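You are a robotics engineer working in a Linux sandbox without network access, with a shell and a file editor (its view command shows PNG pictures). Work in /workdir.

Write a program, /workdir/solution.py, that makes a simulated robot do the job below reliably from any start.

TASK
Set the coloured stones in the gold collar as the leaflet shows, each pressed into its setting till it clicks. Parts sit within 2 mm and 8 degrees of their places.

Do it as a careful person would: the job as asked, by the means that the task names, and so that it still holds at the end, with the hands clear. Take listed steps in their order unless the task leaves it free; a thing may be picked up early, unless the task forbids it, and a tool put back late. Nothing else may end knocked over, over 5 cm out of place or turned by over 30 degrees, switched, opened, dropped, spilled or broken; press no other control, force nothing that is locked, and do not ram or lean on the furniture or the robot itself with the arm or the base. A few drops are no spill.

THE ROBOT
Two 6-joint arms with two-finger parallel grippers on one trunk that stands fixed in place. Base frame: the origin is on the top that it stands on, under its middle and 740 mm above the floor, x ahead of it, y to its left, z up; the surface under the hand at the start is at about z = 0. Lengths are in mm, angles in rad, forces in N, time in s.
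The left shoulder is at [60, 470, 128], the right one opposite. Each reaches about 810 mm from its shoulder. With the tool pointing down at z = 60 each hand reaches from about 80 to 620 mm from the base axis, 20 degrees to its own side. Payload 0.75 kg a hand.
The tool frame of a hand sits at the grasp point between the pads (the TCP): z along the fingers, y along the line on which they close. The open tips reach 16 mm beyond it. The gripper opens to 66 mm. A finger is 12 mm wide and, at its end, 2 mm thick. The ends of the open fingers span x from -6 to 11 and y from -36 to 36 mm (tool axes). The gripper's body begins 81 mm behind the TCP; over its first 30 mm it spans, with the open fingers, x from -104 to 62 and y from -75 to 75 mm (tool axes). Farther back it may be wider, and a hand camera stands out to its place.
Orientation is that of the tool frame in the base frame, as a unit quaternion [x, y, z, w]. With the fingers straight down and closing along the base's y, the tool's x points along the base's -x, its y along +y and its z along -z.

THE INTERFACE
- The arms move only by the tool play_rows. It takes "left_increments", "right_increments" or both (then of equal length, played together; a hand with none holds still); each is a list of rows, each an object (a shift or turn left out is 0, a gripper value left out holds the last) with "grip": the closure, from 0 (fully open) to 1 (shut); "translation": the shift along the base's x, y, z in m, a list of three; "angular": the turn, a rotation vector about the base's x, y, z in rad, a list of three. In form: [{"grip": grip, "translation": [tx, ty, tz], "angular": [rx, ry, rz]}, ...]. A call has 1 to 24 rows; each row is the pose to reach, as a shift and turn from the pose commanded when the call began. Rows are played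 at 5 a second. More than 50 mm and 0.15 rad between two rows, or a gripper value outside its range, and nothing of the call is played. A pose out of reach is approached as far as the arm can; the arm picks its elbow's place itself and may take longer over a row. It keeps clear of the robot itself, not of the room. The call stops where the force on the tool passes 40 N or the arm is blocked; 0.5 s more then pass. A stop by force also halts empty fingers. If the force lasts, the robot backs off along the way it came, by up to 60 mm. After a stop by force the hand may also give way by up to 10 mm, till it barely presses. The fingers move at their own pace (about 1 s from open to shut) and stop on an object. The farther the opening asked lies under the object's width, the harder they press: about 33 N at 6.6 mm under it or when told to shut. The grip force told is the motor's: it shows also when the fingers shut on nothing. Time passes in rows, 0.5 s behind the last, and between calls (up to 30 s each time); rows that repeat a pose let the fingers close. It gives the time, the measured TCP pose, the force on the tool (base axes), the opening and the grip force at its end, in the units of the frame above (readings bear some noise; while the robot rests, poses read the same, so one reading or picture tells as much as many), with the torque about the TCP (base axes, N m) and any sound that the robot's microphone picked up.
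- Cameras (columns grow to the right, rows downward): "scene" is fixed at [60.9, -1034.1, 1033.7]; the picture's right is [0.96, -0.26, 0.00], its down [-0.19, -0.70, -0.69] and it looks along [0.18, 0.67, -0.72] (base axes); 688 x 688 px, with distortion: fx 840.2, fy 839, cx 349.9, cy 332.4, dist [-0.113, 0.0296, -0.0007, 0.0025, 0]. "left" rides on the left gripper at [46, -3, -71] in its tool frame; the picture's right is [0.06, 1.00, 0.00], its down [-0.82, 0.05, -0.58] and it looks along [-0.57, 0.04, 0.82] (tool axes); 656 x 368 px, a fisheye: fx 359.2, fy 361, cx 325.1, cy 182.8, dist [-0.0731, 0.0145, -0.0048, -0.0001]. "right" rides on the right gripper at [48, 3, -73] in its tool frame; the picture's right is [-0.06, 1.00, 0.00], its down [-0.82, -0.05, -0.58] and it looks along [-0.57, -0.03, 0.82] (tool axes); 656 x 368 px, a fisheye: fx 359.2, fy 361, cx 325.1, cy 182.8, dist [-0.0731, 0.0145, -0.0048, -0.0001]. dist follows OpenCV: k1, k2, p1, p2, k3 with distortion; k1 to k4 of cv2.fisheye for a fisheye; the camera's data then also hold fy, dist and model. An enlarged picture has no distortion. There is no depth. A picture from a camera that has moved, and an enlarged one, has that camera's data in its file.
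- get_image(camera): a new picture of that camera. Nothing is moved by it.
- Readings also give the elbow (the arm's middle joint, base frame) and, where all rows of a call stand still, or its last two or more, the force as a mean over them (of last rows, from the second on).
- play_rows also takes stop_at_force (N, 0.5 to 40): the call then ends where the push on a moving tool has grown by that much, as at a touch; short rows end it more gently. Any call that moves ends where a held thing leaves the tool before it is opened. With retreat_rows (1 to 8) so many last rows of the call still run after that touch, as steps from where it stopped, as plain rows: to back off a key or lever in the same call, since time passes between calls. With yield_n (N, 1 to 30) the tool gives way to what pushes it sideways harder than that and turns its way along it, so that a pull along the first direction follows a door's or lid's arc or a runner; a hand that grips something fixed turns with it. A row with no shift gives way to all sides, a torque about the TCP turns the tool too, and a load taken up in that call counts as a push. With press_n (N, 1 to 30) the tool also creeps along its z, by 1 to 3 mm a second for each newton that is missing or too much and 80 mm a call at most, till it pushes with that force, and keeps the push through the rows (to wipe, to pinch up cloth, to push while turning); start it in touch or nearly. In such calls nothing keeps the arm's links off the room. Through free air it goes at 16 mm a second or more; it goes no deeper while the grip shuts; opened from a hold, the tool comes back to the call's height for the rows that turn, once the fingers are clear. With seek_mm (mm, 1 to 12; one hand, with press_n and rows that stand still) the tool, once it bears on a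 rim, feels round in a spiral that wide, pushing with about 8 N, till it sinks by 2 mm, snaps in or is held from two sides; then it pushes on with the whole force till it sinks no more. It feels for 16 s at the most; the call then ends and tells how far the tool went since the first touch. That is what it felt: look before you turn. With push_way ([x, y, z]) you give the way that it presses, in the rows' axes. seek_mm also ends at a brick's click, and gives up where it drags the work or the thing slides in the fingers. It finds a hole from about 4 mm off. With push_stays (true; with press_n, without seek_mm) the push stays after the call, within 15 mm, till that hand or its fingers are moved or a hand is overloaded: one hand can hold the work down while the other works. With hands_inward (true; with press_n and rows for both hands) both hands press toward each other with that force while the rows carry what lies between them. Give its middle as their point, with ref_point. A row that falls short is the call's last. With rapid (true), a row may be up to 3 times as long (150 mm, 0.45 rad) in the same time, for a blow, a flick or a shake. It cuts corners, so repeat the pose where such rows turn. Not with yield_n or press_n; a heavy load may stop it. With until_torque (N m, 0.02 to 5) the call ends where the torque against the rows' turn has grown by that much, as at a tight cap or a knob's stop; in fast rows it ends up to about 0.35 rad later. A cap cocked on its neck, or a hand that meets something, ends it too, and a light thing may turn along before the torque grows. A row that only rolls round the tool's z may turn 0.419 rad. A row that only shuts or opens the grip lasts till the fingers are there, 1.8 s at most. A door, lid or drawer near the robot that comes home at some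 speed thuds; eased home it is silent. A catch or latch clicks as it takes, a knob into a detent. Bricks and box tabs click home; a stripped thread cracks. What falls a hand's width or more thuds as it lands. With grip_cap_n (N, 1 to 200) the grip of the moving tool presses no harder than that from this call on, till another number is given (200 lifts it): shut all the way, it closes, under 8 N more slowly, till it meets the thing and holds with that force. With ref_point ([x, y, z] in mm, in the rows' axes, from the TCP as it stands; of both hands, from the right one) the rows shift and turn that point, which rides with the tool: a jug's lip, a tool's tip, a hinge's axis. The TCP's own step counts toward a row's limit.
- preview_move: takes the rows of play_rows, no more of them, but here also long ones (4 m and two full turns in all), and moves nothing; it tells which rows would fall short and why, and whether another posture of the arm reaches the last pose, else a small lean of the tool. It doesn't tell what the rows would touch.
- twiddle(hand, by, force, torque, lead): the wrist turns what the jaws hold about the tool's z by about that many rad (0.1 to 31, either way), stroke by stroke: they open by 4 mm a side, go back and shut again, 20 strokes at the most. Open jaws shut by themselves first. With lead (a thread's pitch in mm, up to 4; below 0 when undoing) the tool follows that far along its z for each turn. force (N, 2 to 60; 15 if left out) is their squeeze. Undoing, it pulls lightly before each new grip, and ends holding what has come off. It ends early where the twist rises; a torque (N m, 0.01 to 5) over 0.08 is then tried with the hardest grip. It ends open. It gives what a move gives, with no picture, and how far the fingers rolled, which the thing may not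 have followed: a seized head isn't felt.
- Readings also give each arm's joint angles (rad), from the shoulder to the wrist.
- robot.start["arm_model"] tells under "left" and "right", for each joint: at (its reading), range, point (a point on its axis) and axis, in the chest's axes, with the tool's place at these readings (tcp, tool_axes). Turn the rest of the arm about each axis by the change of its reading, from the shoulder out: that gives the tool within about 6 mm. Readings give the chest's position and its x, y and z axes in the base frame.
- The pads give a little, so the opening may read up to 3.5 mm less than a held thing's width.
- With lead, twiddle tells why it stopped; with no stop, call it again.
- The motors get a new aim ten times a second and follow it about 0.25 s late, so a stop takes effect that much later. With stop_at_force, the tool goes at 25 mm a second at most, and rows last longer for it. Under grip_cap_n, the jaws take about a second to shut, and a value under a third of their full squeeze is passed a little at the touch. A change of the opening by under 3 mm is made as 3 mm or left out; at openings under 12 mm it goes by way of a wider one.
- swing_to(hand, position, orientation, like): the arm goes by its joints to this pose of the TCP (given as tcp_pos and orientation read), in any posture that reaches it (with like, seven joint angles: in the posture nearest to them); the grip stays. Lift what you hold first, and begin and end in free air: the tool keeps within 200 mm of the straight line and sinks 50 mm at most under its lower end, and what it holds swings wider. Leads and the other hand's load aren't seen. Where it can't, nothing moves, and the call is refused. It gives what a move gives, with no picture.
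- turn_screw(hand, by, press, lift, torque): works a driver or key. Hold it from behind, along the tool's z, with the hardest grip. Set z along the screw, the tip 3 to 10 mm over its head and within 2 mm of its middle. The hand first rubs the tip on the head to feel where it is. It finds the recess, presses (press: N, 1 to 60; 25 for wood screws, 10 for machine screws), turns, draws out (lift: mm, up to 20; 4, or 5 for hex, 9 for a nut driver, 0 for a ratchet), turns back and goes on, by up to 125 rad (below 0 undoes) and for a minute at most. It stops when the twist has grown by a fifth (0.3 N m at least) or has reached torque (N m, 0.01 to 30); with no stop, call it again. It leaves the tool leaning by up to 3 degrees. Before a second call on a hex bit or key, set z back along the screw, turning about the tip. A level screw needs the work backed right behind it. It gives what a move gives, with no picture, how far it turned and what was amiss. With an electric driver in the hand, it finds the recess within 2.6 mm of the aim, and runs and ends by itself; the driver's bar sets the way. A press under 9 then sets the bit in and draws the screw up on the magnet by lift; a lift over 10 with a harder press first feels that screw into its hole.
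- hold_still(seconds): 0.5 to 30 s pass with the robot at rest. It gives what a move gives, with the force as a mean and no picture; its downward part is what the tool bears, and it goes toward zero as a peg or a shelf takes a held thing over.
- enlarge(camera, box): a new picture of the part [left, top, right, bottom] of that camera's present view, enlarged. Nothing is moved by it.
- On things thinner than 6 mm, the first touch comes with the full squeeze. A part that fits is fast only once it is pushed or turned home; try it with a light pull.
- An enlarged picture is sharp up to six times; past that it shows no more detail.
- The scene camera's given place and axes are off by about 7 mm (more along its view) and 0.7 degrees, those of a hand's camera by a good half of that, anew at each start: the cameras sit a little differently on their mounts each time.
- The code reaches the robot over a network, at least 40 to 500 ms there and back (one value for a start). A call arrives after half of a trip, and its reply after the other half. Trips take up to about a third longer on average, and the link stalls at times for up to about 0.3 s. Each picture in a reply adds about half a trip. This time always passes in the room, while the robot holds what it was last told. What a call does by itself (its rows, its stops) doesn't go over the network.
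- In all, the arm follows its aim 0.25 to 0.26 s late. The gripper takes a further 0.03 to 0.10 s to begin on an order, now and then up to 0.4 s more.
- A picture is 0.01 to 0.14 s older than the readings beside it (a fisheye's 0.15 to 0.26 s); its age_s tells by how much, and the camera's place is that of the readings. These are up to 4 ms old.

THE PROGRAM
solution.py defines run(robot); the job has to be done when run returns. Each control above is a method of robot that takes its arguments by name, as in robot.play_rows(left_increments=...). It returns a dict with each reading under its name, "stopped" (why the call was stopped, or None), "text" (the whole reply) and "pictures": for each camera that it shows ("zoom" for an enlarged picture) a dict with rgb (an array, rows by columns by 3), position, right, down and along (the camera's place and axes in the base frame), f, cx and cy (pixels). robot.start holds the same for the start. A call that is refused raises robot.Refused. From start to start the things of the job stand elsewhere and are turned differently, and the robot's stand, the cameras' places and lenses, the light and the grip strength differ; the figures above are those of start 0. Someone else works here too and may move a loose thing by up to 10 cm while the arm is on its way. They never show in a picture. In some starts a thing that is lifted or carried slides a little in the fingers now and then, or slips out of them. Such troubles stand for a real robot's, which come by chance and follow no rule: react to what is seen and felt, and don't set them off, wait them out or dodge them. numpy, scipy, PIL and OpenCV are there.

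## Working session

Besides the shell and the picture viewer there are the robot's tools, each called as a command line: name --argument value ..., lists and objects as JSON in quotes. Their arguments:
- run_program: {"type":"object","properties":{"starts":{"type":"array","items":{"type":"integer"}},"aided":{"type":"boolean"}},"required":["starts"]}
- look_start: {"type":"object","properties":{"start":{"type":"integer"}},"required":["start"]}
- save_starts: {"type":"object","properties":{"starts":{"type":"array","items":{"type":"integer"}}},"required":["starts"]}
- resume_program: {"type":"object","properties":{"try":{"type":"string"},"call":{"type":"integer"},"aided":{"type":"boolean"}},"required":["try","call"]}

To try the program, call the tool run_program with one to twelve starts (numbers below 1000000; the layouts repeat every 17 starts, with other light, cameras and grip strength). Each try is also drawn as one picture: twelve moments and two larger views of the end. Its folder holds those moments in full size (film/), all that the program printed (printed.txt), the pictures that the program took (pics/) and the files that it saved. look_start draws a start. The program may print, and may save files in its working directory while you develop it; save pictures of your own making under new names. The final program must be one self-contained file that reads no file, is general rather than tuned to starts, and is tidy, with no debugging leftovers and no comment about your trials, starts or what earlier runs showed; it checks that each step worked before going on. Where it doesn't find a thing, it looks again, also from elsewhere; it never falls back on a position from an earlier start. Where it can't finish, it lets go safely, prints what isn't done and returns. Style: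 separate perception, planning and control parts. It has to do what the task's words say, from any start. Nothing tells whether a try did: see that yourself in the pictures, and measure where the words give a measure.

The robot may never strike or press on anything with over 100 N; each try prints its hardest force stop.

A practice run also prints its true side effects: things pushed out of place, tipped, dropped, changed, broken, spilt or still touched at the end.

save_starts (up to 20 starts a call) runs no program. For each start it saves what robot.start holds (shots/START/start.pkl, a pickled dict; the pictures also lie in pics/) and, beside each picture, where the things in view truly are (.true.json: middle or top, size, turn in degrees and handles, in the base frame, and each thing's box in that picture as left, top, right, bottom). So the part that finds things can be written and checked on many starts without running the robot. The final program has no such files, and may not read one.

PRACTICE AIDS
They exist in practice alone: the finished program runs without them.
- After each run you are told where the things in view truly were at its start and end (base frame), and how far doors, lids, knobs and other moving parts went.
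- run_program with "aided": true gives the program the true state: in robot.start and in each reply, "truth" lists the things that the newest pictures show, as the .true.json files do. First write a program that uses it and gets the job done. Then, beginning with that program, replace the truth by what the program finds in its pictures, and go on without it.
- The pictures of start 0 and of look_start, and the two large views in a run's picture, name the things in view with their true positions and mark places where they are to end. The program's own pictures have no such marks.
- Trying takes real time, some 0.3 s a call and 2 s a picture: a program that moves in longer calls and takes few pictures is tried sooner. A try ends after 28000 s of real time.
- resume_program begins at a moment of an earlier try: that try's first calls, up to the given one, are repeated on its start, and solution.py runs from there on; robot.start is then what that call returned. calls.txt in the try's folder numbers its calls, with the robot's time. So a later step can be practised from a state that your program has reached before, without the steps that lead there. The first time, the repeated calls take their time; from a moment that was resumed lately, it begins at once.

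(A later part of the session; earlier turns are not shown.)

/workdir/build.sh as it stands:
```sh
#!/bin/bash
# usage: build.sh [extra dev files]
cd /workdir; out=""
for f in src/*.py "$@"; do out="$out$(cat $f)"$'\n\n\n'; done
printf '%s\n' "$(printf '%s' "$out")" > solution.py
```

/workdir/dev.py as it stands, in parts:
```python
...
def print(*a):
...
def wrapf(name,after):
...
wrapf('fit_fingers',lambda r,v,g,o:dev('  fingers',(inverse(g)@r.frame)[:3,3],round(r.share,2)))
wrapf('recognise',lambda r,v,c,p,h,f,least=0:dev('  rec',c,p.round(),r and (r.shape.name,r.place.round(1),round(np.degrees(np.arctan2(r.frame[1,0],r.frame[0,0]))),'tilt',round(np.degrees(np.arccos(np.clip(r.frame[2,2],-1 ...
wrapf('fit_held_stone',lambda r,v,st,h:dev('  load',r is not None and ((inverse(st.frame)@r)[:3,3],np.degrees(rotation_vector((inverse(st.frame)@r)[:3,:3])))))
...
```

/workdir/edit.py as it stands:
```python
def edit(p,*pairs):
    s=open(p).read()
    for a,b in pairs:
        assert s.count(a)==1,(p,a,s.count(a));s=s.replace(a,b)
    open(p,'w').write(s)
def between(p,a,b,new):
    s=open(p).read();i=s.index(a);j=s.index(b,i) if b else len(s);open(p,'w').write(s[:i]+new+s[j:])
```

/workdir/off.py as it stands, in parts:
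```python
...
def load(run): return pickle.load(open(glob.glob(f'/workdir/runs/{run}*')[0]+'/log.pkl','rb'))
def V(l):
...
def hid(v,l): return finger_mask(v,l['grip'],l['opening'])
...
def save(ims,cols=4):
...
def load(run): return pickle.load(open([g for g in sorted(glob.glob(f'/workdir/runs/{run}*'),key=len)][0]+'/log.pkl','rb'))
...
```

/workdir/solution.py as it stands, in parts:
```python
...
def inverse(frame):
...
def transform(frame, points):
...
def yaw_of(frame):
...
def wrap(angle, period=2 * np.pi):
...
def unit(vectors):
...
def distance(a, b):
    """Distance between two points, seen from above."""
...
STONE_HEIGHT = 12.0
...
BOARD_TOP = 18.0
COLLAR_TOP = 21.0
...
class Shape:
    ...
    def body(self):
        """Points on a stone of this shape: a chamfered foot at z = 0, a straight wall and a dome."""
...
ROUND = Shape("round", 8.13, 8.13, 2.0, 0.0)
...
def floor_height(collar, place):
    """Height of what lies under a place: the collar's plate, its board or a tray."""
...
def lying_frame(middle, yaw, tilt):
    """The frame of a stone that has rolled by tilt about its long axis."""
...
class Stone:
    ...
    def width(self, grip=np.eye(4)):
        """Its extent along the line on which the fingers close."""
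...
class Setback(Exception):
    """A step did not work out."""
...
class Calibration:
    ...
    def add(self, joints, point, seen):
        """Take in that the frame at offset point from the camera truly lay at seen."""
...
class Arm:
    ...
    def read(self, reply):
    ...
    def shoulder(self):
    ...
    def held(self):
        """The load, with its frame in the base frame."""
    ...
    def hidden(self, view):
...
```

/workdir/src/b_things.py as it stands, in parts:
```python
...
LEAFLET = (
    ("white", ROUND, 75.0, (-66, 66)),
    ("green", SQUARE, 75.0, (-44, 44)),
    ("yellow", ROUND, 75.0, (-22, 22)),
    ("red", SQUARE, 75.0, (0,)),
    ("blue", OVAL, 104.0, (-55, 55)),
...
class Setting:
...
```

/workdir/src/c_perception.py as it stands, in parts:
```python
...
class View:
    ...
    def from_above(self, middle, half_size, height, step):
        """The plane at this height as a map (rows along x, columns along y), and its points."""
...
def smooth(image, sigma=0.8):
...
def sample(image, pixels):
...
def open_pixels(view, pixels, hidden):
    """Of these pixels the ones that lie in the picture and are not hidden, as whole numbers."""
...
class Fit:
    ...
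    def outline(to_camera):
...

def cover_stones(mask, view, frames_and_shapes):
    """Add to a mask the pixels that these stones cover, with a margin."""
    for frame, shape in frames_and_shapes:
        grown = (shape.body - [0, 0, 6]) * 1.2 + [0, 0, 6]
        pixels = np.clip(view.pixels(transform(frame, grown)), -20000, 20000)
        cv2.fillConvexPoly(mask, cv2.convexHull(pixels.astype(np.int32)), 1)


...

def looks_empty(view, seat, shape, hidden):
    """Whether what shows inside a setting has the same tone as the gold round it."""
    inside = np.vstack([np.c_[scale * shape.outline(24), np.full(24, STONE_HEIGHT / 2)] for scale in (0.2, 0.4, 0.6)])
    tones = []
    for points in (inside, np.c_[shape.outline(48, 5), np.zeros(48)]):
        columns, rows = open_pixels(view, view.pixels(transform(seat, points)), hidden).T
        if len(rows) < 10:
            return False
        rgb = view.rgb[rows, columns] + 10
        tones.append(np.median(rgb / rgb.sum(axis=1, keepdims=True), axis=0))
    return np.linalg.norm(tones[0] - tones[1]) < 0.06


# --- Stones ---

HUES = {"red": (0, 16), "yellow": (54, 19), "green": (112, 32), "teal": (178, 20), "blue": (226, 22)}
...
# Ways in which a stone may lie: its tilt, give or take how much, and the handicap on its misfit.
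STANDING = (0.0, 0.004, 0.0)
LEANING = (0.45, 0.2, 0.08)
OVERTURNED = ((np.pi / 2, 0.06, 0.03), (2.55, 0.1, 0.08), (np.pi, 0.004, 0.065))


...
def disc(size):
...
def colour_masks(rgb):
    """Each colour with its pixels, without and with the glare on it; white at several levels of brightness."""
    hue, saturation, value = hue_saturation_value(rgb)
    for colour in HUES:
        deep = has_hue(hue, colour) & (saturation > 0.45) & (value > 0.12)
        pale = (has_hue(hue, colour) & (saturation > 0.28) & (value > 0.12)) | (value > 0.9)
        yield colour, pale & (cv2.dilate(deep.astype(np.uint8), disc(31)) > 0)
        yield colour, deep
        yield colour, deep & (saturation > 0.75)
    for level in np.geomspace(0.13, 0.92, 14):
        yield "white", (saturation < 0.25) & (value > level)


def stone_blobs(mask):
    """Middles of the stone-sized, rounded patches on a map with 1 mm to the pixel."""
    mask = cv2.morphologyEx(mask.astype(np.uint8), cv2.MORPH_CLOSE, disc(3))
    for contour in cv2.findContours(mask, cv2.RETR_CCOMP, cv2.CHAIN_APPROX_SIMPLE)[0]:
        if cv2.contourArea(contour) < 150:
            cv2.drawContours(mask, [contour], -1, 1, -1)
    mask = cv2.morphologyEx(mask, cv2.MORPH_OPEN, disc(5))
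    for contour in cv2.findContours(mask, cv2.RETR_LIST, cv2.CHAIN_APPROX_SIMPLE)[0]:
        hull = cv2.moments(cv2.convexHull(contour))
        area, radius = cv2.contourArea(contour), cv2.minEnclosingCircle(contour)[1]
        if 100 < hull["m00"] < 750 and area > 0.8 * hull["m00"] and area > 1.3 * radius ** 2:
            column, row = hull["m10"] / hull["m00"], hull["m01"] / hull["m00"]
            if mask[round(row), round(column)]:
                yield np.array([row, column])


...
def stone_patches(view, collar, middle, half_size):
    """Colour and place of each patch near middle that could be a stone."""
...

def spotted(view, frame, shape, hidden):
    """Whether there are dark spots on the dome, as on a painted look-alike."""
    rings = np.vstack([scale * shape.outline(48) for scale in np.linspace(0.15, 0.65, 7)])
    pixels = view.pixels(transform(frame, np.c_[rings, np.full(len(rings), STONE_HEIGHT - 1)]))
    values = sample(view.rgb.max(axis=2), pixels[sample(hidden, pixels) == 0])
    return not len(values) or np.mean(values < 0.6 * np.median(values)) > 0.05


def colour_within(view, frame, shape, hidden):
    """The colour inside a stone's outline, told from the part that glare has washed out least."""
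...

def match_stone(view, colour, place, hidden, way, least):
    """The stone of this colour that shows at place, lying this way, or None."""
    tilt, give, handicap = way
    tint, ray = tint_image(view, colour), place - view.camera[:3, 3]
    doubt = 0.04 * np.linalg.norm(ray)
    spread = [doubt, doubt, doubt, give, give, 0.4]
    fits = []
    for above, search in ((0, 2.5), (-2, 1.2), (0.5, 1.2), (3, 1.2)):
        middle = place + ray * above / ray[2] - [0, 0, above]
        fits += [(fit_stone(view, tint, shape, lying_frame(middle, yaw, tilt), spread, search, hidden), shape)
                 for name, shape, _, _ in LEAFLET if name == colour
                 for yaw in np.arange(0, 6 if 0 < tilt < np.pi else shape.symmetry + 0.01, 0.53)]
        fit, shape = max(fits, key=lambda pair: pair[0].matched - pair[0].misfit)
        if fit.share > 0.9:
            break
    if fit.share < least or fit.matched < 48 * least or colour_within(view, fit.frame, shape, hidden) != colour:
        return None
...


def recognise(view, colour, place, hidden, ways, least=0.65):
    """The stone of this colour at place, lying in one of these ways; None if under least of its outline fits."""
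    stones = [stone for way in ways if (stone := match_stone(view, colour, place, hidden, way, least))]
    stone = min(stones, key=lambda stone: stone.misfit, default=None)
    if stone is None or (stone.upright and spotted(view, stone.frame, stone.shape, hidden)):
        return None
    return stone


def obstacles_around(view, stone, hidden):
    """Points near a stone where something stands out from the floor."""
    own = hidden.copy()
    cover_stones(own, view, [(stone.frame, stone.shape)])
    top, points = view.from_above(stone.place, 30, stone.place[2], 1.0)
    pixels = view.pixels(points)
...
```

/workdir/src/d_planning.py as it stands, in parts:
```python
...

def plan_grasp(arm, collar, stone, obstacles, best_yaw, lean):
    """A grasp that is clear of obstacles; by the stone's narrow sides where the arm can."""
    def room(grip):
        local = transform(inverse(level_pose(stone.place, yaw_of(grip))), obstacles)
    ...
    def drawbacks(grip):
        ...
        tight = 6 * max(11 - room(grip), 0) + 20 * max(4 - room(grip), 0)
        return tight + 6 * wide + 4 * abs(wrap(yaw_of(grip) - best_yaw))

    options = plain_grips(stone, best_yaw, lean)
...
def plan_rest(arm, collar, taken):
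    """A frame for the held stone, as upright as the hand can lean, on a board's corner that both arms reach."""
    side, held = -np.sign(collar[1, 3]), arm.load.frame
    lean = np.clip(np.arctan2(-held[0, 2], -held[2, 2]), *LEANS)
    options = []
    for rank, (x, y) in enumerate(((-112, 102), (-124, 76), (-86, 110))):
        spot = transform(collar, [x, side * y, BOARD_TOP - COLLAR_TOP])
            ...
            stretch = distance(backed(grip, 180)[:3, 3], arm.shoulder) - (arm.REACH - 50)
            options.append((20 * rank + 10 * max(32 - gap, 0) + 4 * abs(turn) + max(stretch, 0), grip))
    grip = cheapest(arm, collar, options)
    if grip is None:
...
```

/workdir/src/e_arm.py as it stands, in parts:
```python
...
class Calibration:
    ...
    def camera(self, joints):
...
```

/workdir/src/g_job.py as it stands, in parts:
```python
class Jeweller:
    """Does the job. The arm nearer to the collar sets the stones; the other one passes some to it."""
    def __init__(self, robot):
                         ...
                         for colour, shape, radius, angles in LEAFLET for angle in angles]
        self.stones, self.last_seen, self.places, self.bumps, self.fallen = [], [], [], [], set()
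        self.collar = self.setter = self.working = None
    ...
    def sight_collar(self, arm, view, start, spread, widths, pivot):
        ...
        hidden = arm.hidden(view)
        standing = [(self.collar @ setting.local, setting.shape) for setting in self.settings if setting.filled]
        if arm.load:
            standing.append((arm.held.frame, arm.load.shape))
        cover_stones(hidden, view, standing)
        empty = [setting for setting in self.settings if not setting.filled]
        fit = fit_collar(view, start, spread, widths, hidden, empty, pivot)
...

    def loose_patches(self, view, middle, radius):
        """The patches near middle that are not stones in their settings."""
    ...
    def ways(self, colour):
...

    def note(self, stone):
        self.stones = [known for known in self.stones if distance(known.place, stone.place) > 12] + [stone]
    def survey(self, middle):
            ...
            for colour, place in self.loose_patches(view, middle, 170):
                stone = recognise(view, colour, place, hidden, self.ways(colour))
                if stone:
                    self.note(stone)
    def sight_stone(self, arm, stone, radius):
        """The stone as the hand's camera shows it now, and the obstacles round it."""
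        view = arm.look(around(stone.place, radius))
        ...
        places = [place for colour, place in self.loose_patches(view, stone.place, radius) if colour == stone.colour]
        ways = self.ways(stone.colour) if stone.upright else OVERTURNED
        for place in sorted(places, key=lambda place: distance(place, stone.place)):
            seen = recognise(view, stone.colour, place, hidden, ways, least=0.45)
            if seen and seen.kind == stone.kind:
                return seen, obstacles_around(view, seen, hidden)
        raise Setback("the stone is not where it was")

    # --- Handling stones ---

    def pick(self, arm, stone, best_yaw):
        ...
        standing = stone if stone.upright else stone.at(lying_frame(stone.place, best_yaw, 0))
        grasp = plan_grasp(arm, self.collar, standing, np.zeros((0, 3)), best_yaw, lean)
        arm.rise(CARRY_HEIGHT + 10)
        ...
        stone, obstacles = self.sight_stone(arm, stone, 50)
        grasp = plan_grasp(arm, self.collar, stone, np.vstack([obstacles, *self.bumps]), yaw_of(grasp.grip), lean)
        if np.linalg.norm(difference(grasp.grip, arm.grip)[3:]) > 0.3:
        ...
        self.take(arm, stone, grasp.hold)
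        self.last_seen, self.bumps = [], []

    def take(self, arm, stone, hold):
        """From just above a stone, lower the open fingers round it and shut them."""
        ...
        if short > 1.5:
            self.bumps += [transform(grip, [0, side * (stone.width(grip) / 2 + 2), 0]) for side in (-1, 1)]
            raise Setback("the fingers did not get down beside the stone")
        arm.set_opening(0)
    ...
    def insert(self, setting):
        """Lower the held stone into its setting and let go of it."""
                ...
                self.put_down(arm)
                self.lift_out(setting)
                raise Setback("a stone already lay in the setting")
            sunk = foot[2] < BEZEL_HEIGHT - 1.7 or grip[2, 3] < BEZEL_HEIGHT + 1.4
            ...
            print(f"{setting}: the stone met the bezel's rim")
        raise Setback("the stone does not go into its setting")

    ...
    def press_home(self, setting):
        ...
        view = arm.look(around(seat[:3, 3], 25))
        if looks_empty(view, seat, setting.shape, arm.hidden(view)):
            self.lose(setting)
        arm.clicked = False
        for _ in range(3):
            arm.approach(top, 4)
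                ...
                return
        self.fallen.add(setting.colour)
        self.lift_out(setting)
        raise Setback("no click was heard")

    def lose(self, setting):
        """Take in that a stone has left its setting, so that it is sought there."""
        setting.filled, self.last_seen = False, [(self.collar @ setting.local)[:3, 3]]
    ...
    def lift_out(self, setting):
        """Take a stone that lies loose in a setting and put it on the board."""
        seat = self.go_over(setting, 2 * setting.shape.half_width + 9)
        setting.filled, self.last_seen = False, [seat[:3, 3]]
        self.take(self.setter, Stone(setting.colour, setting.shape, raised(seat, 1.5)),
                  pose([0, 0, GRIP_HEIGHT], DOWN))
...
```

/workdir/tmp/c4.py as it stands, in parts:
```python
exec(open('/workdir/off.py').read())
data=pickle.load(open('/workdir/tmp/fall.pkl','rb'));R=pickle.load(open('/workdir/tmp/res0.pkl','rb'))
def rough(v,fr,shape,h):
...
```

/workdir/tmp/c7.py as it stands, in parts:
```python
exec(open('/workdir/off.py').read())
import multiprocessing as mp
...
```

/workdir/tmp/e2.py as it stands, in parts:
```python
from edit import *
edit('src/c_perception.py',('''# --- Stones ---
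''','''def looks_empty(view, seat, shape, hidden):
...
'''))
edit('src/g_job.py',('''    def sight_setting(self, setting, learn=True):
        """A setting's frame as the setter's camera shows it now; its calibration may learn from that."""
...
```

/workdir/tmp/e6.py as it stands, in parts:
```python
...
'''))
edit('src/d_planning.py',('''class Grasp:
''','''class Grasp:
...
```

```bash
cd /workdir; cat > tmp/e3.py <<'E'
from edit import *
P='src/c_perception.py'
between(P,'def looks_empty(','# --- Stones ---','')
edit(P,('''def spotted(view, frame, shape, hidden):
    """Whether there are dark spots on the dome, as on a painted look-alike."""
    rings = np.vstack([scale * shape.outline(48) for scale in np.linspace(0.15, 0.65, 7)])
    pixels = view.pixels(transform(frame, np.c_[rings, np.full(len(rings), STONE_HEIGHT - 1)]))
    values = sample(view.rgb.max(axis=2), pixels[sample(hidden, pixels) == 0])
    return not len(values) or np.mean(values < 0.6 * np.median(values)) > 0.05
''','''def ring_values(view, image, frame, rings, height, hidden):
    """The image's values, where nothing hides them, on rings that lie at this height in a frame."""
    rings = np.vstack(rings)
    columns, rows = open_pixels(view, view.pixels(transform(frame, np.c_[rings, np.full(len(rings), height)])), hidden).T
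    return image[rows, columns]


def face_values(view, image, stone, hidden):
    """The image's values in the middle of the stone's upper face, be that its dome or its foot."""
    rings = [scale * stone.shape.outline(48) for scale in np.linspace(0.05, 0.6, 12)]
    return ring_values(view, image, stone.frame, rings, STONE_HEIGHT - 1 if stone.upright else 0, hidden)


def spotted(view, stone, hidden):
    """Whether there are dark spots on the dome, as on a painted look-alike."""
    rings = [scale * stone.shape.outline(48) for scale in np.linspace(0.15, 0.65, 7)]
    values = ring_values(view, view.rgb.max(axis=2), stone.frame, rings, STONE_HEIGHT - 1, hidden)
    return not len(values) or np.mean(values < 0.6 * np.median(values)) > 0.05


def glints(view, stone, hidden):
    """Whether there are small highlights on the upper face: a dome has them, a flat foot has none."""
    per_mm = view.focal[0] / (inverse(view.camera) @ stone.frame)[2, 3]
    light = np.log(view.rgb.sum(axis=2) + 20)
    return face_values(view, smooth(light, 0.3 * per_mm) - smooth(light, per_mm), stone, hidden).max(initial=0) > 0.06


def blends_in(view, frame, shape, hidden):
    """Whether what shows where a stone would stand has the same tone as the ground round it."""
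    tones = (view.rgb + 10) / (view.rgb + 10).sum(axis=2, keepdims=True)
    rings = [scale * shape.outline(24) for scale in (0.2, 0.4, 0.6)]
    inside = ring_values(view, tones, frame, rings, STONE_HEIGHT / 2, hidden)
    outside = ring_values(view, tones, frame, [shape.outline(48, 5)], 0, hidden)
    return (min(len(inside), len(outside)) >= 10
            and np.linalg.norm(np.median(inside, axis=0) - np.median(outside, axis=0)) < 0.06)
'''),
('''def match_stone(''','''def looks_empty(view, seat, shape, hidden):
    """Whether bare gold shows in a setting."""
    return colour_within(view, seat, shape, hidden) == "yellow" and blends_in(view, seat, shape, hidden)


def match_stone('''),
('''def recognise(view, colour, place, hidden, ways, least=0.65):''','''def recognise(view, colour, place, hidden, ways, least):'''),
('''    stones = [stone for way in ways if (stone := match_stone(view, colour, place, hidden, way, least))]
    stone = min(stones, key=lambda stone: stone.misfit, default=None)
    if stone is None or (stone.upright and spotted(view, stone.frame, stone.shape, hidden)):
''','''    def doubt(stone):
        return stone.misfit + 0.1 * (abs(stone.frame[2, 2]) > 0.5 and glints(view, stone, hidden) != stone.upright)

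    stones = [stone for way in ways if (stone := match_stone(view, colour, place, hidden, way, least))]
    stone = min(stones, key=doubt, default=None)
    if stone is None or (stone.upright and spotted(view, stone, hidden)):
'''),
('''STANDING = (0.0, 0.004, 0.0)
LEANING = (0.45, 0.2, 0.08)
OVERTURNED = ((np.pi / 2, 0.06, 0.03), (2.55, 0.1, 0.08), (np.pi, 0.004, 0.065))
''','''STANDING = ((0.0, 0.004, 0.0),)
ANY_WAY = (*STANDING, (0.45, 0.2, 0.08), (np.pi / 2, 0.06, 0.03), (2.55, 0.1, 0.08), (np.pi, 0.004, 0.065))
'''))
# merge face_values into glints
edit(P,('''def face_values(view, image, stone, hidden):
    """The image's values in the middle of the stone's upper face, be that its dome or its foot."""
    rings = [scale * stone.shape.outline(48) for scale in np.linspace(0.05, 0.6, 12)]
    return ring_values(view, image, stone.frame, rings, STONE_HEIGHT - 1 if stone.upright else 0, hidden)


''',''),('''    return face_values(view, smooth(light, 0.3 * per_mm) - smooth(light, per_mm), stone, hidden).max(initial=0) > 0.06
''','''    peaks = smooth(light, 0.3 * per_mm) - smooth(light, per_mm)
    rings = [scale * stone.shape.outline(48) for scale in np.linspace(0.05, 0.6, 12)]
    height = STONE_HEIGHT - 1 if stone.upright else 0
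    return ring_values(view, peaks, stone.frame, rings, height, hidden).max(initial=0) > 0.06
'''),('''    rings = np.vstack(rings)
    columns, rows = open_pixels(view, view.pixels(transform(frame, np.c_[rings, np.full(len(rings), height)])), hidden).T
''','''    points = transform(frame, np.insert(np.vstack(rings), 2, height, axis=1))
    columns, rows = open_pixels(view, view.pixels(points), hidden).T
'''))
L='src/d_planning.py'
edit(L,('''def plan_grasp(arm, collar, stone, obstacles, best_yaw, lean):
    """A grasp that is clear of obstacles; by the stone's narrow sides where the arm can."""
''','''def plan_grasp(arm, collar, stone, obstacles, blocked, best_yaw, lean):
    """A grasp clear of obstacles and unlike the blocked grips; by the stone's narrow sides where the arm can."""
'''),('''        return tight + 6 * wide + 4 * abs(wrap(yaw_of(grip) - best_yaw))
''','''        tried = sum(distance(other[:3, 3], stone.place) < 8 and abs(wrap(yaw_of(other) - yaw_of(grip), np.pi)) < 0.4
                    for other in blocked)
        return tight + 6 * wide + 150 * tried + 4 * abs(wrap(yaw_of(grip) - best_yaw))
'''),('''    """A frame for the held stone, as upright as the hand can lean, on a board's corner that both arms reach."""
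''','''    """A frame for the held stone, as upright as the hand can lean, on a board's corner that both arms reach.

    A stone that stays on its side is laid with its dome toward the shoulder, whence it can be righted.
    """
'''),('''            options.append((20 * rank + 10 * max(32 - gap, 0) + 4 * abs(turn) + max(stretch, 0), grip))
''','''            facing = 0 if lying.upright else lying.frame[:2, 2] @ unit(arm.shoulder[:2] - spot[:2])
            options.append((20 * rank + 10 * max(32 - gap, 0) + 4 * abs(turn) + max(stretch, 0) - 40 * facing, grip))
'''))
G='src/g_job.py'
between(G,'    def loose_patches(','    def note(','''    def seated(self):
        return [Stone(setting.colour, setting.shape, self.collar @ setting.local)
                for setting in self.settings if setting.filled]

    def is_loose(self, place):
        return all(distance(place, stone.place) > 10 for stone in self.seated())

    def loose_patches(self, view, middle, radius):
        """The patches near middle that are not stones in their settings."""
        return [(colour, place) for colour, place in stone_patches(view, self.collar, middle, radius + 15)
                if distance(place, middle) < radius and self.is_loose(place)]

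    def identify(self, view, hidden, colour, place, least):
        """The loose stone at a patch, or None. One that fell may lie any way, and shows poorly against gold."""
        floor, fell = floor_height(self.collar, place), colour in self.fallen
        if fell and floor >= BOARD_TOP and not blends_in(view, lying_frame(place, 0, 0), ROUND, hidden):
            least = 0.33
        elif floor == COLLAR_TOP:
            return None
        stone = recognise(view, colour, place, hidden, ANY_WAY if fell else STANDING, least)
        return stone if stone and self.is_loose(stone.place) else None

''')
edit(G,('''self.places, self.bumps, self.fallen''','''self.places, self.blocked, self.fallen'''),
('''        standing = [(self.collar @ setting.local, setting.shape) for setting in self.settings if setting.filled]
        if arm.load:
            standing.append((arm.held.frame, arm.load.shape))
        cover_stones(hidden, view, standing)
''','''        cover_stones(hidden, view, self.seated() + ([arm.held] if arm.load else []))
'''),
('''                stone = recognise(view, colour, place, hidden, self.ways(colour))
''','''                stone = self.identify(view, hidden, colour, place, 0.65)
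'''),
('''        """The stone as the hand's camera shows it now, and the obstacles round it."""''','''        """The stone as the hand's camera shows it now, and points on the obstacles round it."""'''),
('''        ways = self.ways(stone.colour) if stone.upright else OVERTURNED
        for place in sorted(places, key=lambda place: distance(place, stone.place)):
            seen = recognise(view, stone.colour, place, hidden, ways, least=0.45)
            if seen and seen.kind == stone.kind:
                return seen, obstacles_around(view, seen, hidden)
''','''        for place in sorted(places, key=lambda place: distance(place, stone.place)):
            seen = self.identify(view, hidden, stone.colour, place, 0.45)
            if seen and seen.kind == stone.kind:
                obstacles = [point for other in self.seated() for point in transform(other.frame, other.shape.body[::9])]
                if floor_height(self.collar, seen.place) < COLLAR_TOP:
                    obstacles.extend(obstacles_around(view, seen, hidden))
                return seen, np.reshape(obstacles, (-1, 3))
'''),
('''standing, np.zeros((0, 3)), best_yaw, lean)''','''standing, np.zeros((0, 3)), [], best_yaw, lean)'''),
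('''np.vstack([obstacles, *self.bumps]), yaw_of''','''obstacles, self.blocked, yaw_of'''),
('''        self.last_seen, self.bumps = [], []''','''        self.last_seen, self.blocked = [], []'''),
('''            self.bumps += [transform(grip, [0, side * (stone.width(grip) / 2 + 2), 0]) for side in (-1, 1)]
''','''            self.blocked.append(grip)
'''),
('''        raise Setback("the stone does not go into its setting")''','''        self.last_seen = [seat[:3, 3]]
        raise Setback("the stone does not go into its setting")'''),
('''        if looks_empty(view, seat, setting.shape, arm.hidden(view)):
            self.lose(setting)
''','''        if looks_empty(view, seat, setting.shape, arm.hidden(view)):
            self.reopen(setting)
            raise Setback("the setting looks empty")
'''),
('''                self.lose(setting)
''','''                self.reopen(setting)
                raise Setback("the setting feels empty")
'''),
('''        self.fallen.add(setting.colour)
        self.lift_out(setting)
''','''        self.lift_out(setting)
'''),
('''    def lose(self, setting):
        """Take in that a stone has left its setting, so that it is sought there."""''','''    def reopen(self, setting):
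        """Take in that a setting is to be filled anew, and that a stone may lie loose near it."""'''),
('''        self.fallen.add(setting.colour)
        raise Setback("the stone is not in its setting")
''','''        self.fallen.add(setting.colour)
'''),
('''        setting.filled, self.last_seen = False, [seat[:3, 3]]
        self.take(''','''        self.reopen(setting)
        self.take('''))
edit(P,('''def cover_stones(mask, view, frames_and_shapes):''','''def cover_stones(mask, view, stones):'''),
('''    for frame, shape in frames_and_shapes:
        grown = (shape.body - [0, 0, 6]) * 1.2 + [0, 0, 6]
        pixels = np.clip(view.pixels(transform(frame, grown)), -20000, 20000)
''','''    for stone in stones:
        grown = (stone.shape.body - [0, 0, 6]) * 1.2 + [0, 0, 6]
        pixels = np.clip(view.pixels(transform(stone.frame, grown)), -20000, 20000)
'''),('''cover_stones(own, view, [(stone.frame, stone.shape)])''','''cover_stones(own, view, [stone])'''))
E
cp -r src bak/src_12; PYTHONPATH=. python3 tmp/e3.py && ./build.sh; python3 -m pyflakes solution.py 2>&1 | head; awk 'length>120{print FILENAME":"FNR": "length}' solution.py; grep -n "LEANING\|OVERTURNED\|bumps\|self.ways" solution.py
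cat > tmp/c8.py <<'E'
exec(open('/workdir/off.py').read())
data=pickle.load(open('/workdir/tmp/fall.pkl','rb'))
ims=[]
for k in (8,20,22,79,81,84,153,321,356,389,394,376,380,397):
    d=data[k];v=V(d['l']);top,_=v.from_above(d['c'],32,d['c'][2],.25);im=top.clip(0,255).astype(np.uint8)[:256,:256].copy();cv2.putText(im,str(k),(2,14),0,.5,(0,255,255),1);ims.append(im)
save(ims,5)
E
python3 tmp/c8.py
```

```text
python3.13: No module named pyflakes
solution.py:1445: 121
```

View /workdir/tmp/m.png

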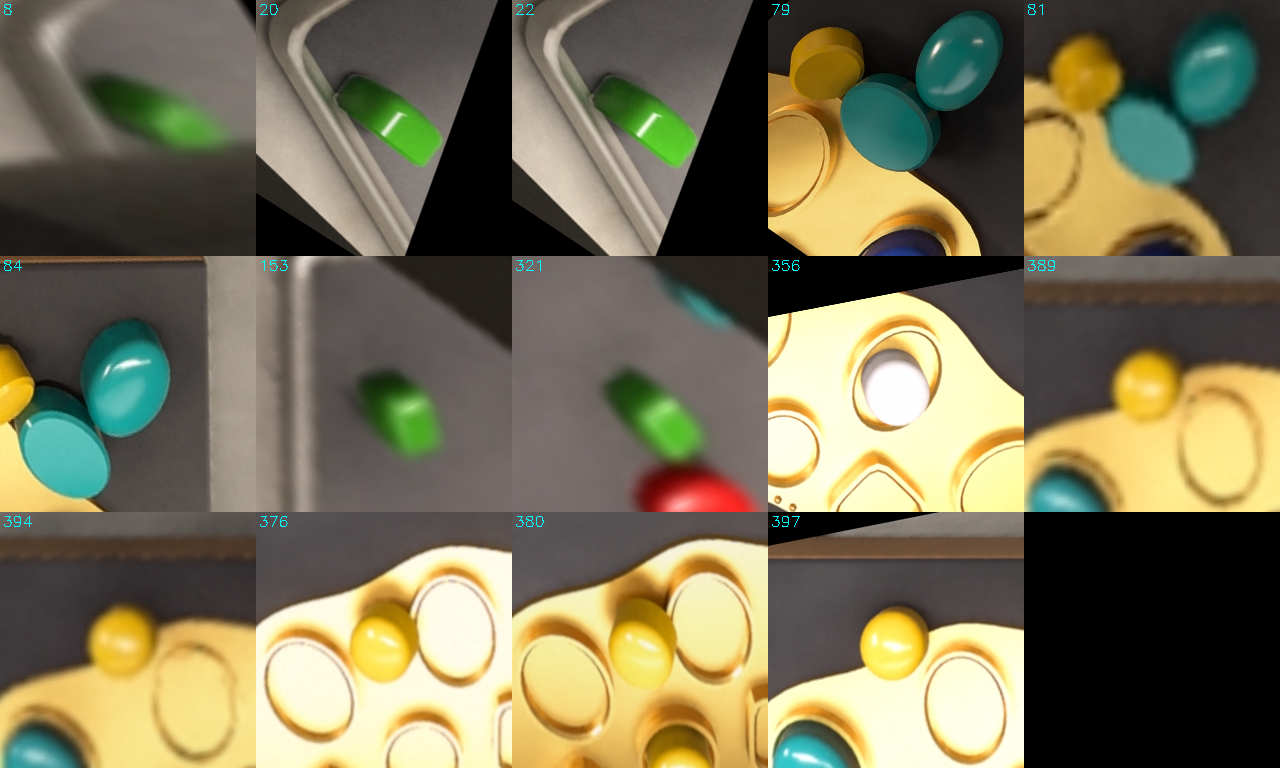

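```bash
cd /workdir; python3 - <<'E'
from edit import *
edit('src/c_perception.py',('''        yield colour, deep
        yield colour, deep & (saturation > 0.75)
''','''        for level in (0, 0.64, 0.75):
            yield colour, deep & (saturation > level)
'''),('area > 1.3 * radius ** 2','area > 1.05 * radius ** 2'))
edit('src/g_job.py',('''                obstacles = [point for other in self.seated() for point in transform(other.frame, other.shape.body[::9])]
                if floor_height(self.collar, seen.place) < COLLAR_TOP:
                    obstacles.extend(obstacles_around(view, seen, hidden))
''','''                obstacles = [transform(other.frame, other.shape.body) for other in self.seated()]
                if floor_height(self.collar, seen.place) < COLLAR_TOP:
                    return seen, obstacles_around(view, seen, hidden)
'''))
edit('src/g_job.py',('''                obstacles = [transform(other.frame, other.shape.body) for other in self.seated()]
                if floor_height(self.collar, seen.place) < COLLAR_TOP:
                    return seen, obstacles_around(view, seen, hidden)
                return seen, np.reshape(obstacles, (-1, 3))
''','''                if floor_height(self.collar, seen.place) < COLLAR_TOP:
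                    return seen, obstacles_around(view, seen, hidden)
                neighbours = [transform(other.frame, other.shape.body) for other in self.seated()]
                return seen, np.reshape(neighbours, (-1, 3))
'''))
E
./build.sh; cat > tmp/c9.py <<'E'
exec(open('/workdir/off.py').read())
import multiprocessing as mp,collections
cv2.setNumThreads(1)
data=pickle.load(open('/workdir/tmp/fall.pkl','rb'))
J=Jeweller.__new__(Jeweller);J.settings=[Setting(c,sh,r,np.radians(a)) for c,sh,r,an in LEAFLET for a in an];J.fallen={'white',*HUES}
def one(k):
    d=data[k];l=d['l'];v=V(l);h=hid(v,l);col=d['t']['name'].split()[0];J.collar=l['collar']
    for s,f in zip(J.settings,l['filled']): s.filled=f
    P=sorted([p for c,p in J.loose_patches(v,d['c'],40) if c==col and distance(p,d['c'])<9],key=lambda p:distance(p,d['c']))
    if not P: return k,'nopatch'
    if d['kind'][1]: return k,'patch'
    for p in P:
        s=J.identify(v,h,col,p,.65 if d['kind'][0]=='survey' else .45)
        if s: return k,'ok' if s.upright==(d['t']['tilt']<55) and s.shape.name in d['t']['name'] else 'shape' if s.shape.name not in d['t']['name'] else 'way'
    return k,'none'
ks=[k for k,d in enumerate(data) if not(d['fl']==BOARD_TOP and (d['t']['tilt']<5 and k%9 or d['t']['tilt']==90 and k%3))]
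with mp.Pool(2) as P: R=P.map(one,ks,chunksize=4)
C=collections.defaultdict(collections.Counter)
for k,r in R: C[data[k]['fl']][r]+=1
print(dict(C));print([(k,r,data[k]['t']['name'][:6],int(data[k]['fl']),data[k]['t']['tilt']) for k,r in R if r not in('ok','patch')])
E
export OMP_NUM_THREADS=1 OPENBLAS_NUM_THREADS=1; time python3 tmp/c9.py; cat tmp/t40.py | head -30
```

```text
{18.0: Counter({'ok': 80, 'patch': 17, 'nopatch': 6, 'way': 2, 'none': 1}), 4.0: Counter({'ok': 31, 'patch': 17, 'nopatch': 7}), 21.0: Counter({'ok': 50, 'patch': 33, 'way': 11, 'none': 2, 'nopatch': 1})}
[(8, 'nopatch', 'green ', 4, 90), (20, 'nopatch', 'green ', 4, 90), (22, 'nopatch', 'green ', 4, 90), (74, 'way', 'yellow', 18, 146), (79, 'nopatch', 'teal o', 18, 180), (81, 'nopatch', 'teal o', 18, 180), (82, 'nopatch', 'teal o', 18, 180), (85, 'nopatch', 'teal o', 18, 180), (86, 'nopatch', 'teal o', 18, 180), (89, 'nopatch', 'teal o', 18, 180), (104, 'none', 'green ', 21, 90), (105, 'none', 'green ', 21, 90), (145, 'way', 'red sq', 18, 145), (153, 'nopatch', 'green ', 4, 90), (154, 'nopatch', 'green ', 4, 90), (198, 'way', 'green ', 21, 90), (200, 'way', 'green ', 21, 90), (206, 'way', 'green ', 21, 91), (207, 'way', 'yellow', 21, 146), (212, 'way', 'green ', 21, 90), (321, 'nopatch', 'green ', 4, 90), (322, 'nopatch', 'green ', 4, 90), (349, 'way', 'white ', 21, 16), (350, 'way', 'white ', 21, 16), (356, 'nopatch', 'white ', 21, 0), (380, 'way', 'yellow', 21, 20), (414, 'way', 'red ov', 21, 0), (451, 'way', 'yellow', 21, 0), (466, 'way', 'blue o', 21, 166), (504, 'none', 'green ', 18, 90)]
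exec(open('/workdir/off.py').read())
# attitude check on all stones with true tilt known, in the given runs
from collections import Counter
rows=[];t0=time.time()
for run in sys.argv[1:]:
  L,M=load(run);sh=world_shift(L);seen=Counter()
  for i,l in enumerate(L):
    if l['tag'] not in('survey','sight_stone'): continue
    v=V(l)
    if v.model: continue
    h=hid(v,l)
    for t in l['truth']:
        if not t['name'].endswith('stone') or t['centre'][2]==27 and t['tilt']==0: continue
        p=np.array(t['centre'])+sh;px=v.pixels(around(p,11))
        if not v.shows(px,5).all() or sample(h,px).any(): continue
        close=v.camera[2,3]-p[2];key=(t['name'],tuple(np.round(np.array(t['centre'])/6)),0 if close<112 else 1 if close<170 else 2)
        seen[key]+=1
        if seen[key]>1 or (t['tilt']==0 and i%4): continue
        col=t['name'].split()[0];P=[q for c,q in stone_patches(v,l['collar'],p,45) if c==col and distance(q,p)<14]
        if not P: print(run,i,t['name'],t['tilt'],key[2],'NO PATCH');continue
        q=min(P,key=lambda q:distance(q,p));W=[STANDING,LEANING,*OVERTURNED];R=[match_stone(v,col,q,h,w,.65 if l['tag']=='survey' else .45) for w in W]
        best=min([r for r in R if r],key=lambda r:r.misfit,default=None)
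        tilt=best and round(np.degrees(np.arccos(np.clip(best.frame[2,2],-1,1))))
        ok=best is not None and abs(tilt-t['tilt'])<35 and str(best)==t['name'];rows.append((t['tilt']==0,ok))
        if t['tilt'] or not ok: print(run,i,t['name'],t['tilt'],key[2],'->',tilt,best and best.shape.name,[r and round(float(r.misfit),2) for r in R],'' if ok else 'WRONG')
print(Counter(rows),time.time()-t0)
real	4m19.372s
user	8m23.187s
sys	0m3.321s
```

```bash
cd /workdir; cat > tmp/c10.py <<'E'
exec(open('/workdir/off.py').read())
data=pickle.load(open('/workdir/tmp/fall.pkl','rb'))
for k in (20,153,154,321,322):
    d=data[k];v=V(d['l']);print(k,d['run'],d['c'],d['t']['centre'],v.camera[:3,3],[(c,(p-d['c']).round(1)) for c,p in stone_patches(v,d['l']['collar'],d['c'],55) if c=='green'])
    top,pts=v.from_above(d['c'],40,10,1.)
    for c,m in colour_masks(top):
        if c=='green':
            m=cv2.morphologyEx(m.astype(np.uint8),cv2.MORPH_OPEN,disc(5))
            print('   ',[(cv2.contourArea(x),cv2.contourArea(cv2.convexHull(x)),round(cv2.minEnclosingCircle(x)[1],1)) for x in cv2.findContours(m,cv2.RETR_LIST,cv2.CHAIN_APPROX_SIMPLE)[0]])
E
python3 tmp/c10.py
```

```text
20 027_start325/ [283.78  96.84  12.  ] [276.0, 106.0, 12.0] [196.69 -20.4  146.29] []
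    [(296.0, 308.5, 14.6)]
    [(219.0, 263.0, 13.8)]
    [(75.5, 78.5, 5.5), (72.0, 77.5, 6.1)]
    [(51.5, 54.0, 4.5), (10.0, 12.0, 2.2)]
153 028_start547/ [216.01  68.12  12.  ] [195.0, 89.0, 12.0] [  76.18 -120.48  311.84] [('green', array([ 8.5,  5.4, -2. ]))]
    [(298.5, 308.0, 12.7)]
    [(239.0, 247.0, 11.4)]
    [(115.5, 161.0, 9.6)]
    []
154 028_start547/ [216.01  68.12  12.  ] [195.0, 89.0, 12.0] [  76.18 -120.47  311.94] [('green', array([ 7.9,  5.6, -2. ]))]
    [(287.0, 294.0, 12.7)]
    [(4.0, 4.0, 1.5), (2.0, 2.0, 1.0), (248.5, 264.5, 12.4)]
    [(157.5, 192.5, 10.3)]
    [(34.0, 36.0, 4.0)]
321 029_start547/ [240.98 107.12  12.  ] [220.0, 128.0, 12.0] [  74.77 -118.36  309.99] [('green', array([ 9.3,  5.5, -2. ]))]
    [(59.0, 64.5, 7.3), (306.0, 315.5, 14.3)]
    [(238.0, 247.0, 13.2)]
    [(53.5, 56.5, 4.9), (49.5, 52.5, 4.5)]
    [(14.0, 16.0, 2.7)]
322 029_start547/ [240.98 107.12  12.  ] [220.0, 128.0, 12.0] [  74.77 -118.36  309.99] [('green', array([ 8.8,  5.2, -2. ]))]
    [(42.0, 47.0, 5.9), (294.5, 304.5, 13.9)]
    [(2.0, 2.0, 1.0), (2.0, 2.0, 1.0), (249.5, 266.0, 13.2)]
    [(86.0, 91.0, 6.2), (81.0, 85.5, 6.3)]
    [(58.5, 62.5, 5.2), (10.0, 12.0, 2.2)]
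```

```bash
cd /workdir; sed -i 's/area > 1.05 \* radius/area > 1.3 * radius/' src/c_perception.py; python3 - <<'E'
from edit import *
edit('dev.py',("wrapf('recognise',lambda r,v,c,p,h,f,least=0:","wrapf('recognise',lambda r,v,c,p,h,f,least:"))
E
./build.sh dev.py slip2.py; cd tmp && python3 -c "import runpy;print(runpy.run_path('/workdir/solution.py')['run'])"
```

```text
<function run at 0x7f683be2d9e0>
```

run_program --starts '[2001,2005]' --aided true

```text
start 2001: the program ran to its end; ended at 3360 s after 1760 calls; force stops 0; side effects: none; picture: runs/038_start2001/film.png
truly, at the start (base frame, mm): white round stone middle [308.0, -383.0, 10.0], turned -79.0 degrees; green square stone middle [135.0, 100.0, 10.0], turned 105.0 degrees; yellow round stone middle [191.0, 115.0, 10.0], turned 43.0 degrees; red square stone middle [338.0, -421.0, 10.0], turned -45.0 degrees; yellow round stone middle [250.0, -386.0, 10.0], turned -9.0 degrees; green square stone middle [156.0, 25.0, 10.0], turned 101.0 degrees; white round stone middle [312.0, -461.0, 10.0], turned 74.0 degrees; blue oval stone middle [212.0, 40.0, 10.0], turned 77.0 degrees; teal oval stone middle [228.0, 85.0, 10.0], turned -4.0 degrees; red oval stone middle [173.0, 70.0, 10.0], turned 14.0 degrees; red oval stone middle [224.0, -426.0, 10.0], turned 34.0 degrees; teal oval stone middle [118.0, 55.0, 10.0], turned -64.0 degrees; blue oval stone middle [254.0, -464.0, 10.0], turned 12.0 degrees; leaflet middle [554.0, 560.0, 133.0], turned -90.0 degrees; white ladybird earring middle [409.0, 347.0, 5.0], turned -48.0 degrees; red ladybird earring middle [344.0, 346.0, 5.0], turned -132.0 degrees
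truly, at the end (base frame, mm): white round stone middle [284.0, -102.0, 27.0], turned -52.0 degrees; green square stone middle [261.0, -118.0, 27.0], turned 136.0 degrees; yellow round stone middle [245.0, -142.0, 27.0], turned -16.0 degrees; red square stone middle [240.0, -170.0, 27.0], turned -179.0 degrees; yellow round stone middle [245.0, -198.0, 27.0], turned 51.0 degrees; green square stone middle [261.0, -222.0, 27.0], turned -136.0 degrees; white round stone middle [284.0, -239.0, 27.0], turned 97.0 degrees; blue oval stone middle [255.0, -255.0, 27.0], turned 146.0 degrees; teal oval stone middle [228.0, -113.0, 27.0], turned 57.0 degrees; red oval stone middle [238.0, -184.0, 31.0], turned 128.0 degrees; red oval stone middle [213.0, -190.0, 27.0], turned 104.0 degrees; teal oval stone middle [228.0, -227.0, 27.0], turned -56.0 degrees; blue oval stone middle [255.0, -85.0, 27.0], turned 35.0 degrees; stone tray middle [281.0, -424.0, 6.0], turned -88.0 degrees; drying card middle [275.0, 560.0, 6.0], turned -90.0 degrees; red ladybird earring middle [271.0, 349.0, 5.0], turned -129.0 degrees
INJECTED DROP white round stone [ 259. -213.   21.]
white round stone at -66 degrees: dropped
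white round stone at +66 degrees: the stone is not where it was
white round stone at +66 degrees: the fingers did not close on the stone
white round stone at +66 degrees: the fingers did not close on the stone
white round stone at +66 degrees: the fingers did not close on the stone
INJECTED DROP white round stone [232. -96.  21.]
white round stone at +66 degrees: dropped
INJECTED DROP green square stone [ 238. -202.   21.]
green square stone at -44 degrees: dropped
INJECTED DROP green square stone [227. -78.  21.]
green square stone at +44 degrees: dropped
INJECTED DROP yellow round stone [ 192. -175.   21.]
yellow round stone at -22 degrees: dropped
INJECTED DROP blue oval stone [ 231. -222.   21.]
blue oval stone at -55 degrees: dropped
INJECTED DROP teal oval stone [ 215. -195.   21.]
teal oval stone at -33 degrees: dropped
INJECTED DROP red oval stone [ 202. -156.   21.]
red oval stone at -11 degrees: dropped
red oval stone at +11 degrees: no such stone was found
red oval stone at +11 degrees: no such stone was found
red oval stone at +11 degrees: no such stone was found
red oval stone at +11 degrees: no such stone was found
red oval stone at +11 degrees: no such stone was found
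red oval stone at +11 degrees: no such stone was found
red oval stone at +11 degrees: no such stone was found
red oval stone at +11 degrees: no such stone was found
Not done: red oval stone at +11 degrees

start 2005: the program ran to its end; ended at 3035 s after 1606 calls; force stops 0; side effects: none; picture: runs/038_start2005/film.png
truly, at the start (base frame, mm): white round stone middle [281.0, -303.0, 10.0], turned -81.0 degrees; green square stone middle [202.0, 249.0, 10.0], turned 91.0 degrees; yellow round stone middle [260.0, 251.0, 10.0], turned 29.0 degrees; red square stone middle [309.0, -342.0, 10.0], turned -48.0 degrees; yellow round stone middle [223.0, -303.0, 10.0], turned -12.0 degrees; green square stone middle [204.0, 171.0, 10.0], turned 87.0 degrees; white round stone middle [281.0, -381.0, 10.0], turned 72.0 degrees; blue oval stone middle [262.0, 173.0, 10.0], turned 63.0 degrees; teal oval stone middle [289.0, 212.0, 10.0], turned -18.0 degrees; red oval stone middle [232.0, 211.0, 10.0], turned 0.0 degrees; red oval stone middle [195.0, -342.0, 10.0], turned 32.0 degrees; teal oval stone middle [175.0, 209.0, 10.0], turned -78.0 degrees; blue oval stone middle [223.0, -381.0, 10.0], turned 10.0 degrees; white ladybird earring middle [409.0, 447.0, 5.0], turned -48.0 degrees; red ladybird earring middle [344.0, 446.0, 5.0], turned -132.0 degrees; green ladybird earring middle [412.0, 373.0, 5.0], turned -109.0 degrees
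truly, at the end (base frame, mm): white round stone middle [284.0, -139.0, 27.0], turned -149.0 degrees; green square stone middle [261.0, -18.0, 27.0], turned -44.0 degrees; yellow round stone middle [245.0, -42.0, 27.0], turned 24.0 degrees; red square stone middle [240.0, -70.0, 27.0], turned -90.0 degrees; yellow round stone middle [245.0, -98.0, 27.0], turned -11.0 degrees; green square stone middle [261.0, -122.0, 27.0], turned -46.0 degrees; white round stone middle [284.0, -1.0, 27.0], turned 73.0 degrees; blue oval stone middle [255.0, -155.0, 27.0], turned 147.0 degrees; teal oval stone middle [228.0, -13.0, 27.0], turned -124.0 degrees; red oval stone middle [213.0, -90.0, 27.0], turned -74.0 degrees; red oval stone middle [217.0, -66.0, 27.0], turned -84.0 degrees; teal oval stone middle [228.0, -127.0, 27.0], turned 124.0 degrees; blue oval stone middle [255.0, 15.0, 27.0], turned -143.0 degrees; red ladybird earring middle [344.0, 446.0, 5.0], turned -132.0 degrees; red ladybird earring middle [271.0, 449.0, 5.0], turned -129.0 degrees; white ladybird earring middle [338.0, 379.0, 5.0], turned -102.0 degrees
white round stone at -66 degrees: the stone is not where it was
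INJECTED DROP white round stone [ 275. -167.   21.]
white round stone at -66 degrees: dropped
INJECTED DROP green square stone [ 234. -106.   21.]
green square stone at -44 degrees: dropped
INJECTED DROP green square stone [222. -16.  21.]
green square stone at +44 degrees: dropped
INJECTED DROP yellow round stone [245. -49.  21.]
yellow round stone at +22 degrees: dropped
INJECTED DROP blue oval stone [ 248. -151.   21.]
blue oval stone at -55 degrees: dropped
blue oval stone at -55 degrees: the fingers did not get down beside the stone
INJECTED DROP blue oval stone [237.  14.  21.]
blue oval stone at +55 degrees: dropped
INJECTED DROP teal oval stone [ 242. -106.   21.]
teal oval stone at -33 degrees: dropped
INJECTED DROP red oval stone [216. -88.  21.]
red oval stone at -11 degrees: dropped
red oval stone at +11 degrees: no such stone was found
red oval stone at +11 degrees: no such stone was found
red oval stone at +11 degrees: no such stone was found
red oval stone at +11 degrees: the stone is not where it was
red oval stone at +11 degrees: no such stone was found
red oval stone at +11 degrees: no such stone was found
red oval stone at +11 degrees: no such stone was found
red oval stone at +11 degrees: no such stone was found
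Not done: red oval stone at +11 degrees
```

```bash
cd /workdir; grep -E "^>>|sight_stone|survey|  rec white|lowered.*take|picked" runs/038_start2001/dev.txt | cut -c1-150 | sed -n 14,62p
```

```text
 [8] call 39 right survey 
 [9] call 40 right survey 
 [10] call 43 right sight_stone ('white round stone', [312.0, -461.0, 10.0], 74.0, 0)
  rec white [ 282. -438.   10.] ('round', array([ 281.6, -438.7,    7.6]), -7, 'tilt', 180, np.float64(0.16))
  lowered 7.2 [-136.1  -164.65  -14.71] 4.5 take
  picked white round stone [-0.51 -0.   -7.83] 14.4 call 52
 [11] call 64 right sight_stone ('white round stone', [206.0, -73.0, 24.0], 97.0, 0)
  rec white [175. -51.  24.] ('round', array([174.5, -51. ,  23.8]), 0, 'tilt', 0, np.float64(0.09))
 [12] call 67 right sight_stone ('white round stone', [206.0, -73.0, 24.0], 97.0, 0)
  rec white [175. -51.  24.] ('round', array([174.8, -50.6,  23.9]), 0, 'tilt', 0, np.float64(0.18))
  lowered 8.7 [-40.93  21.72   3.14] 1.7 take
  lowered 10.3 [-41.08  22.48   1.15] 0.6 take
  picked white round stone [0.34 0.   4.18] 14.4 call 79
>> white round stone at -66 degrees: clicked
 [22] call 124 left survey 
 [23] call 125 left survey 
 [24] call 126 left survey 
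  move off [ 4.15  1.57  1.   -0.09 -1.29 -0.32] survey
 [25] call 130 right survey 
 [26] call 131 right survey 
 [27] call 132 right survey 
 [28] call 135 right survey 
 [29] call 136 right survey 
 [30] call 140 left survey 
 [31] call 141 left survey 
 [32] call 144 left survey 
 [33] call 145 left survey 
 [34] call 149 right survey 
 [35] call 150 right survey 
 [36] call 151 right survey 
  move off [ 3.47 -2.26  0.22 -0.35 -0.52 -0.06] survey
 [37] call 154 right survey 
 [38] call 155 right survey 
 [39] call 156 right survey 
  move off [ 5.48  2.56 -1.03 -0.05 -0.37 -0.01] survey
 [40] call 159 right survey 
 [41] call 160 right survey 
 [42] call 163 right survey 
 [43] call 164 right survey 
 [44] call 165 right survey 
 [45] call 166 right survey 
  rec white [ 274. -236.   24.] ('round', array([ 271.6, -231.8,   27.9]), -69, 'tilt', 35, np.float64(0.52))
 [46] call 169 right sight_stone ('white round stone', [284.0, -239.0, 27.0], 97.0, 0)
>> white round stone at +66 degrees: the stone is not where it was
 [47] call 172 right survey 
 [48] call 173 right survey 
 [49] call 174 right survey 
  move off [ 2.78  3.87  0.93  1.03 -0.73 -0.17] survey
 [50] call 178 right survey 
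```

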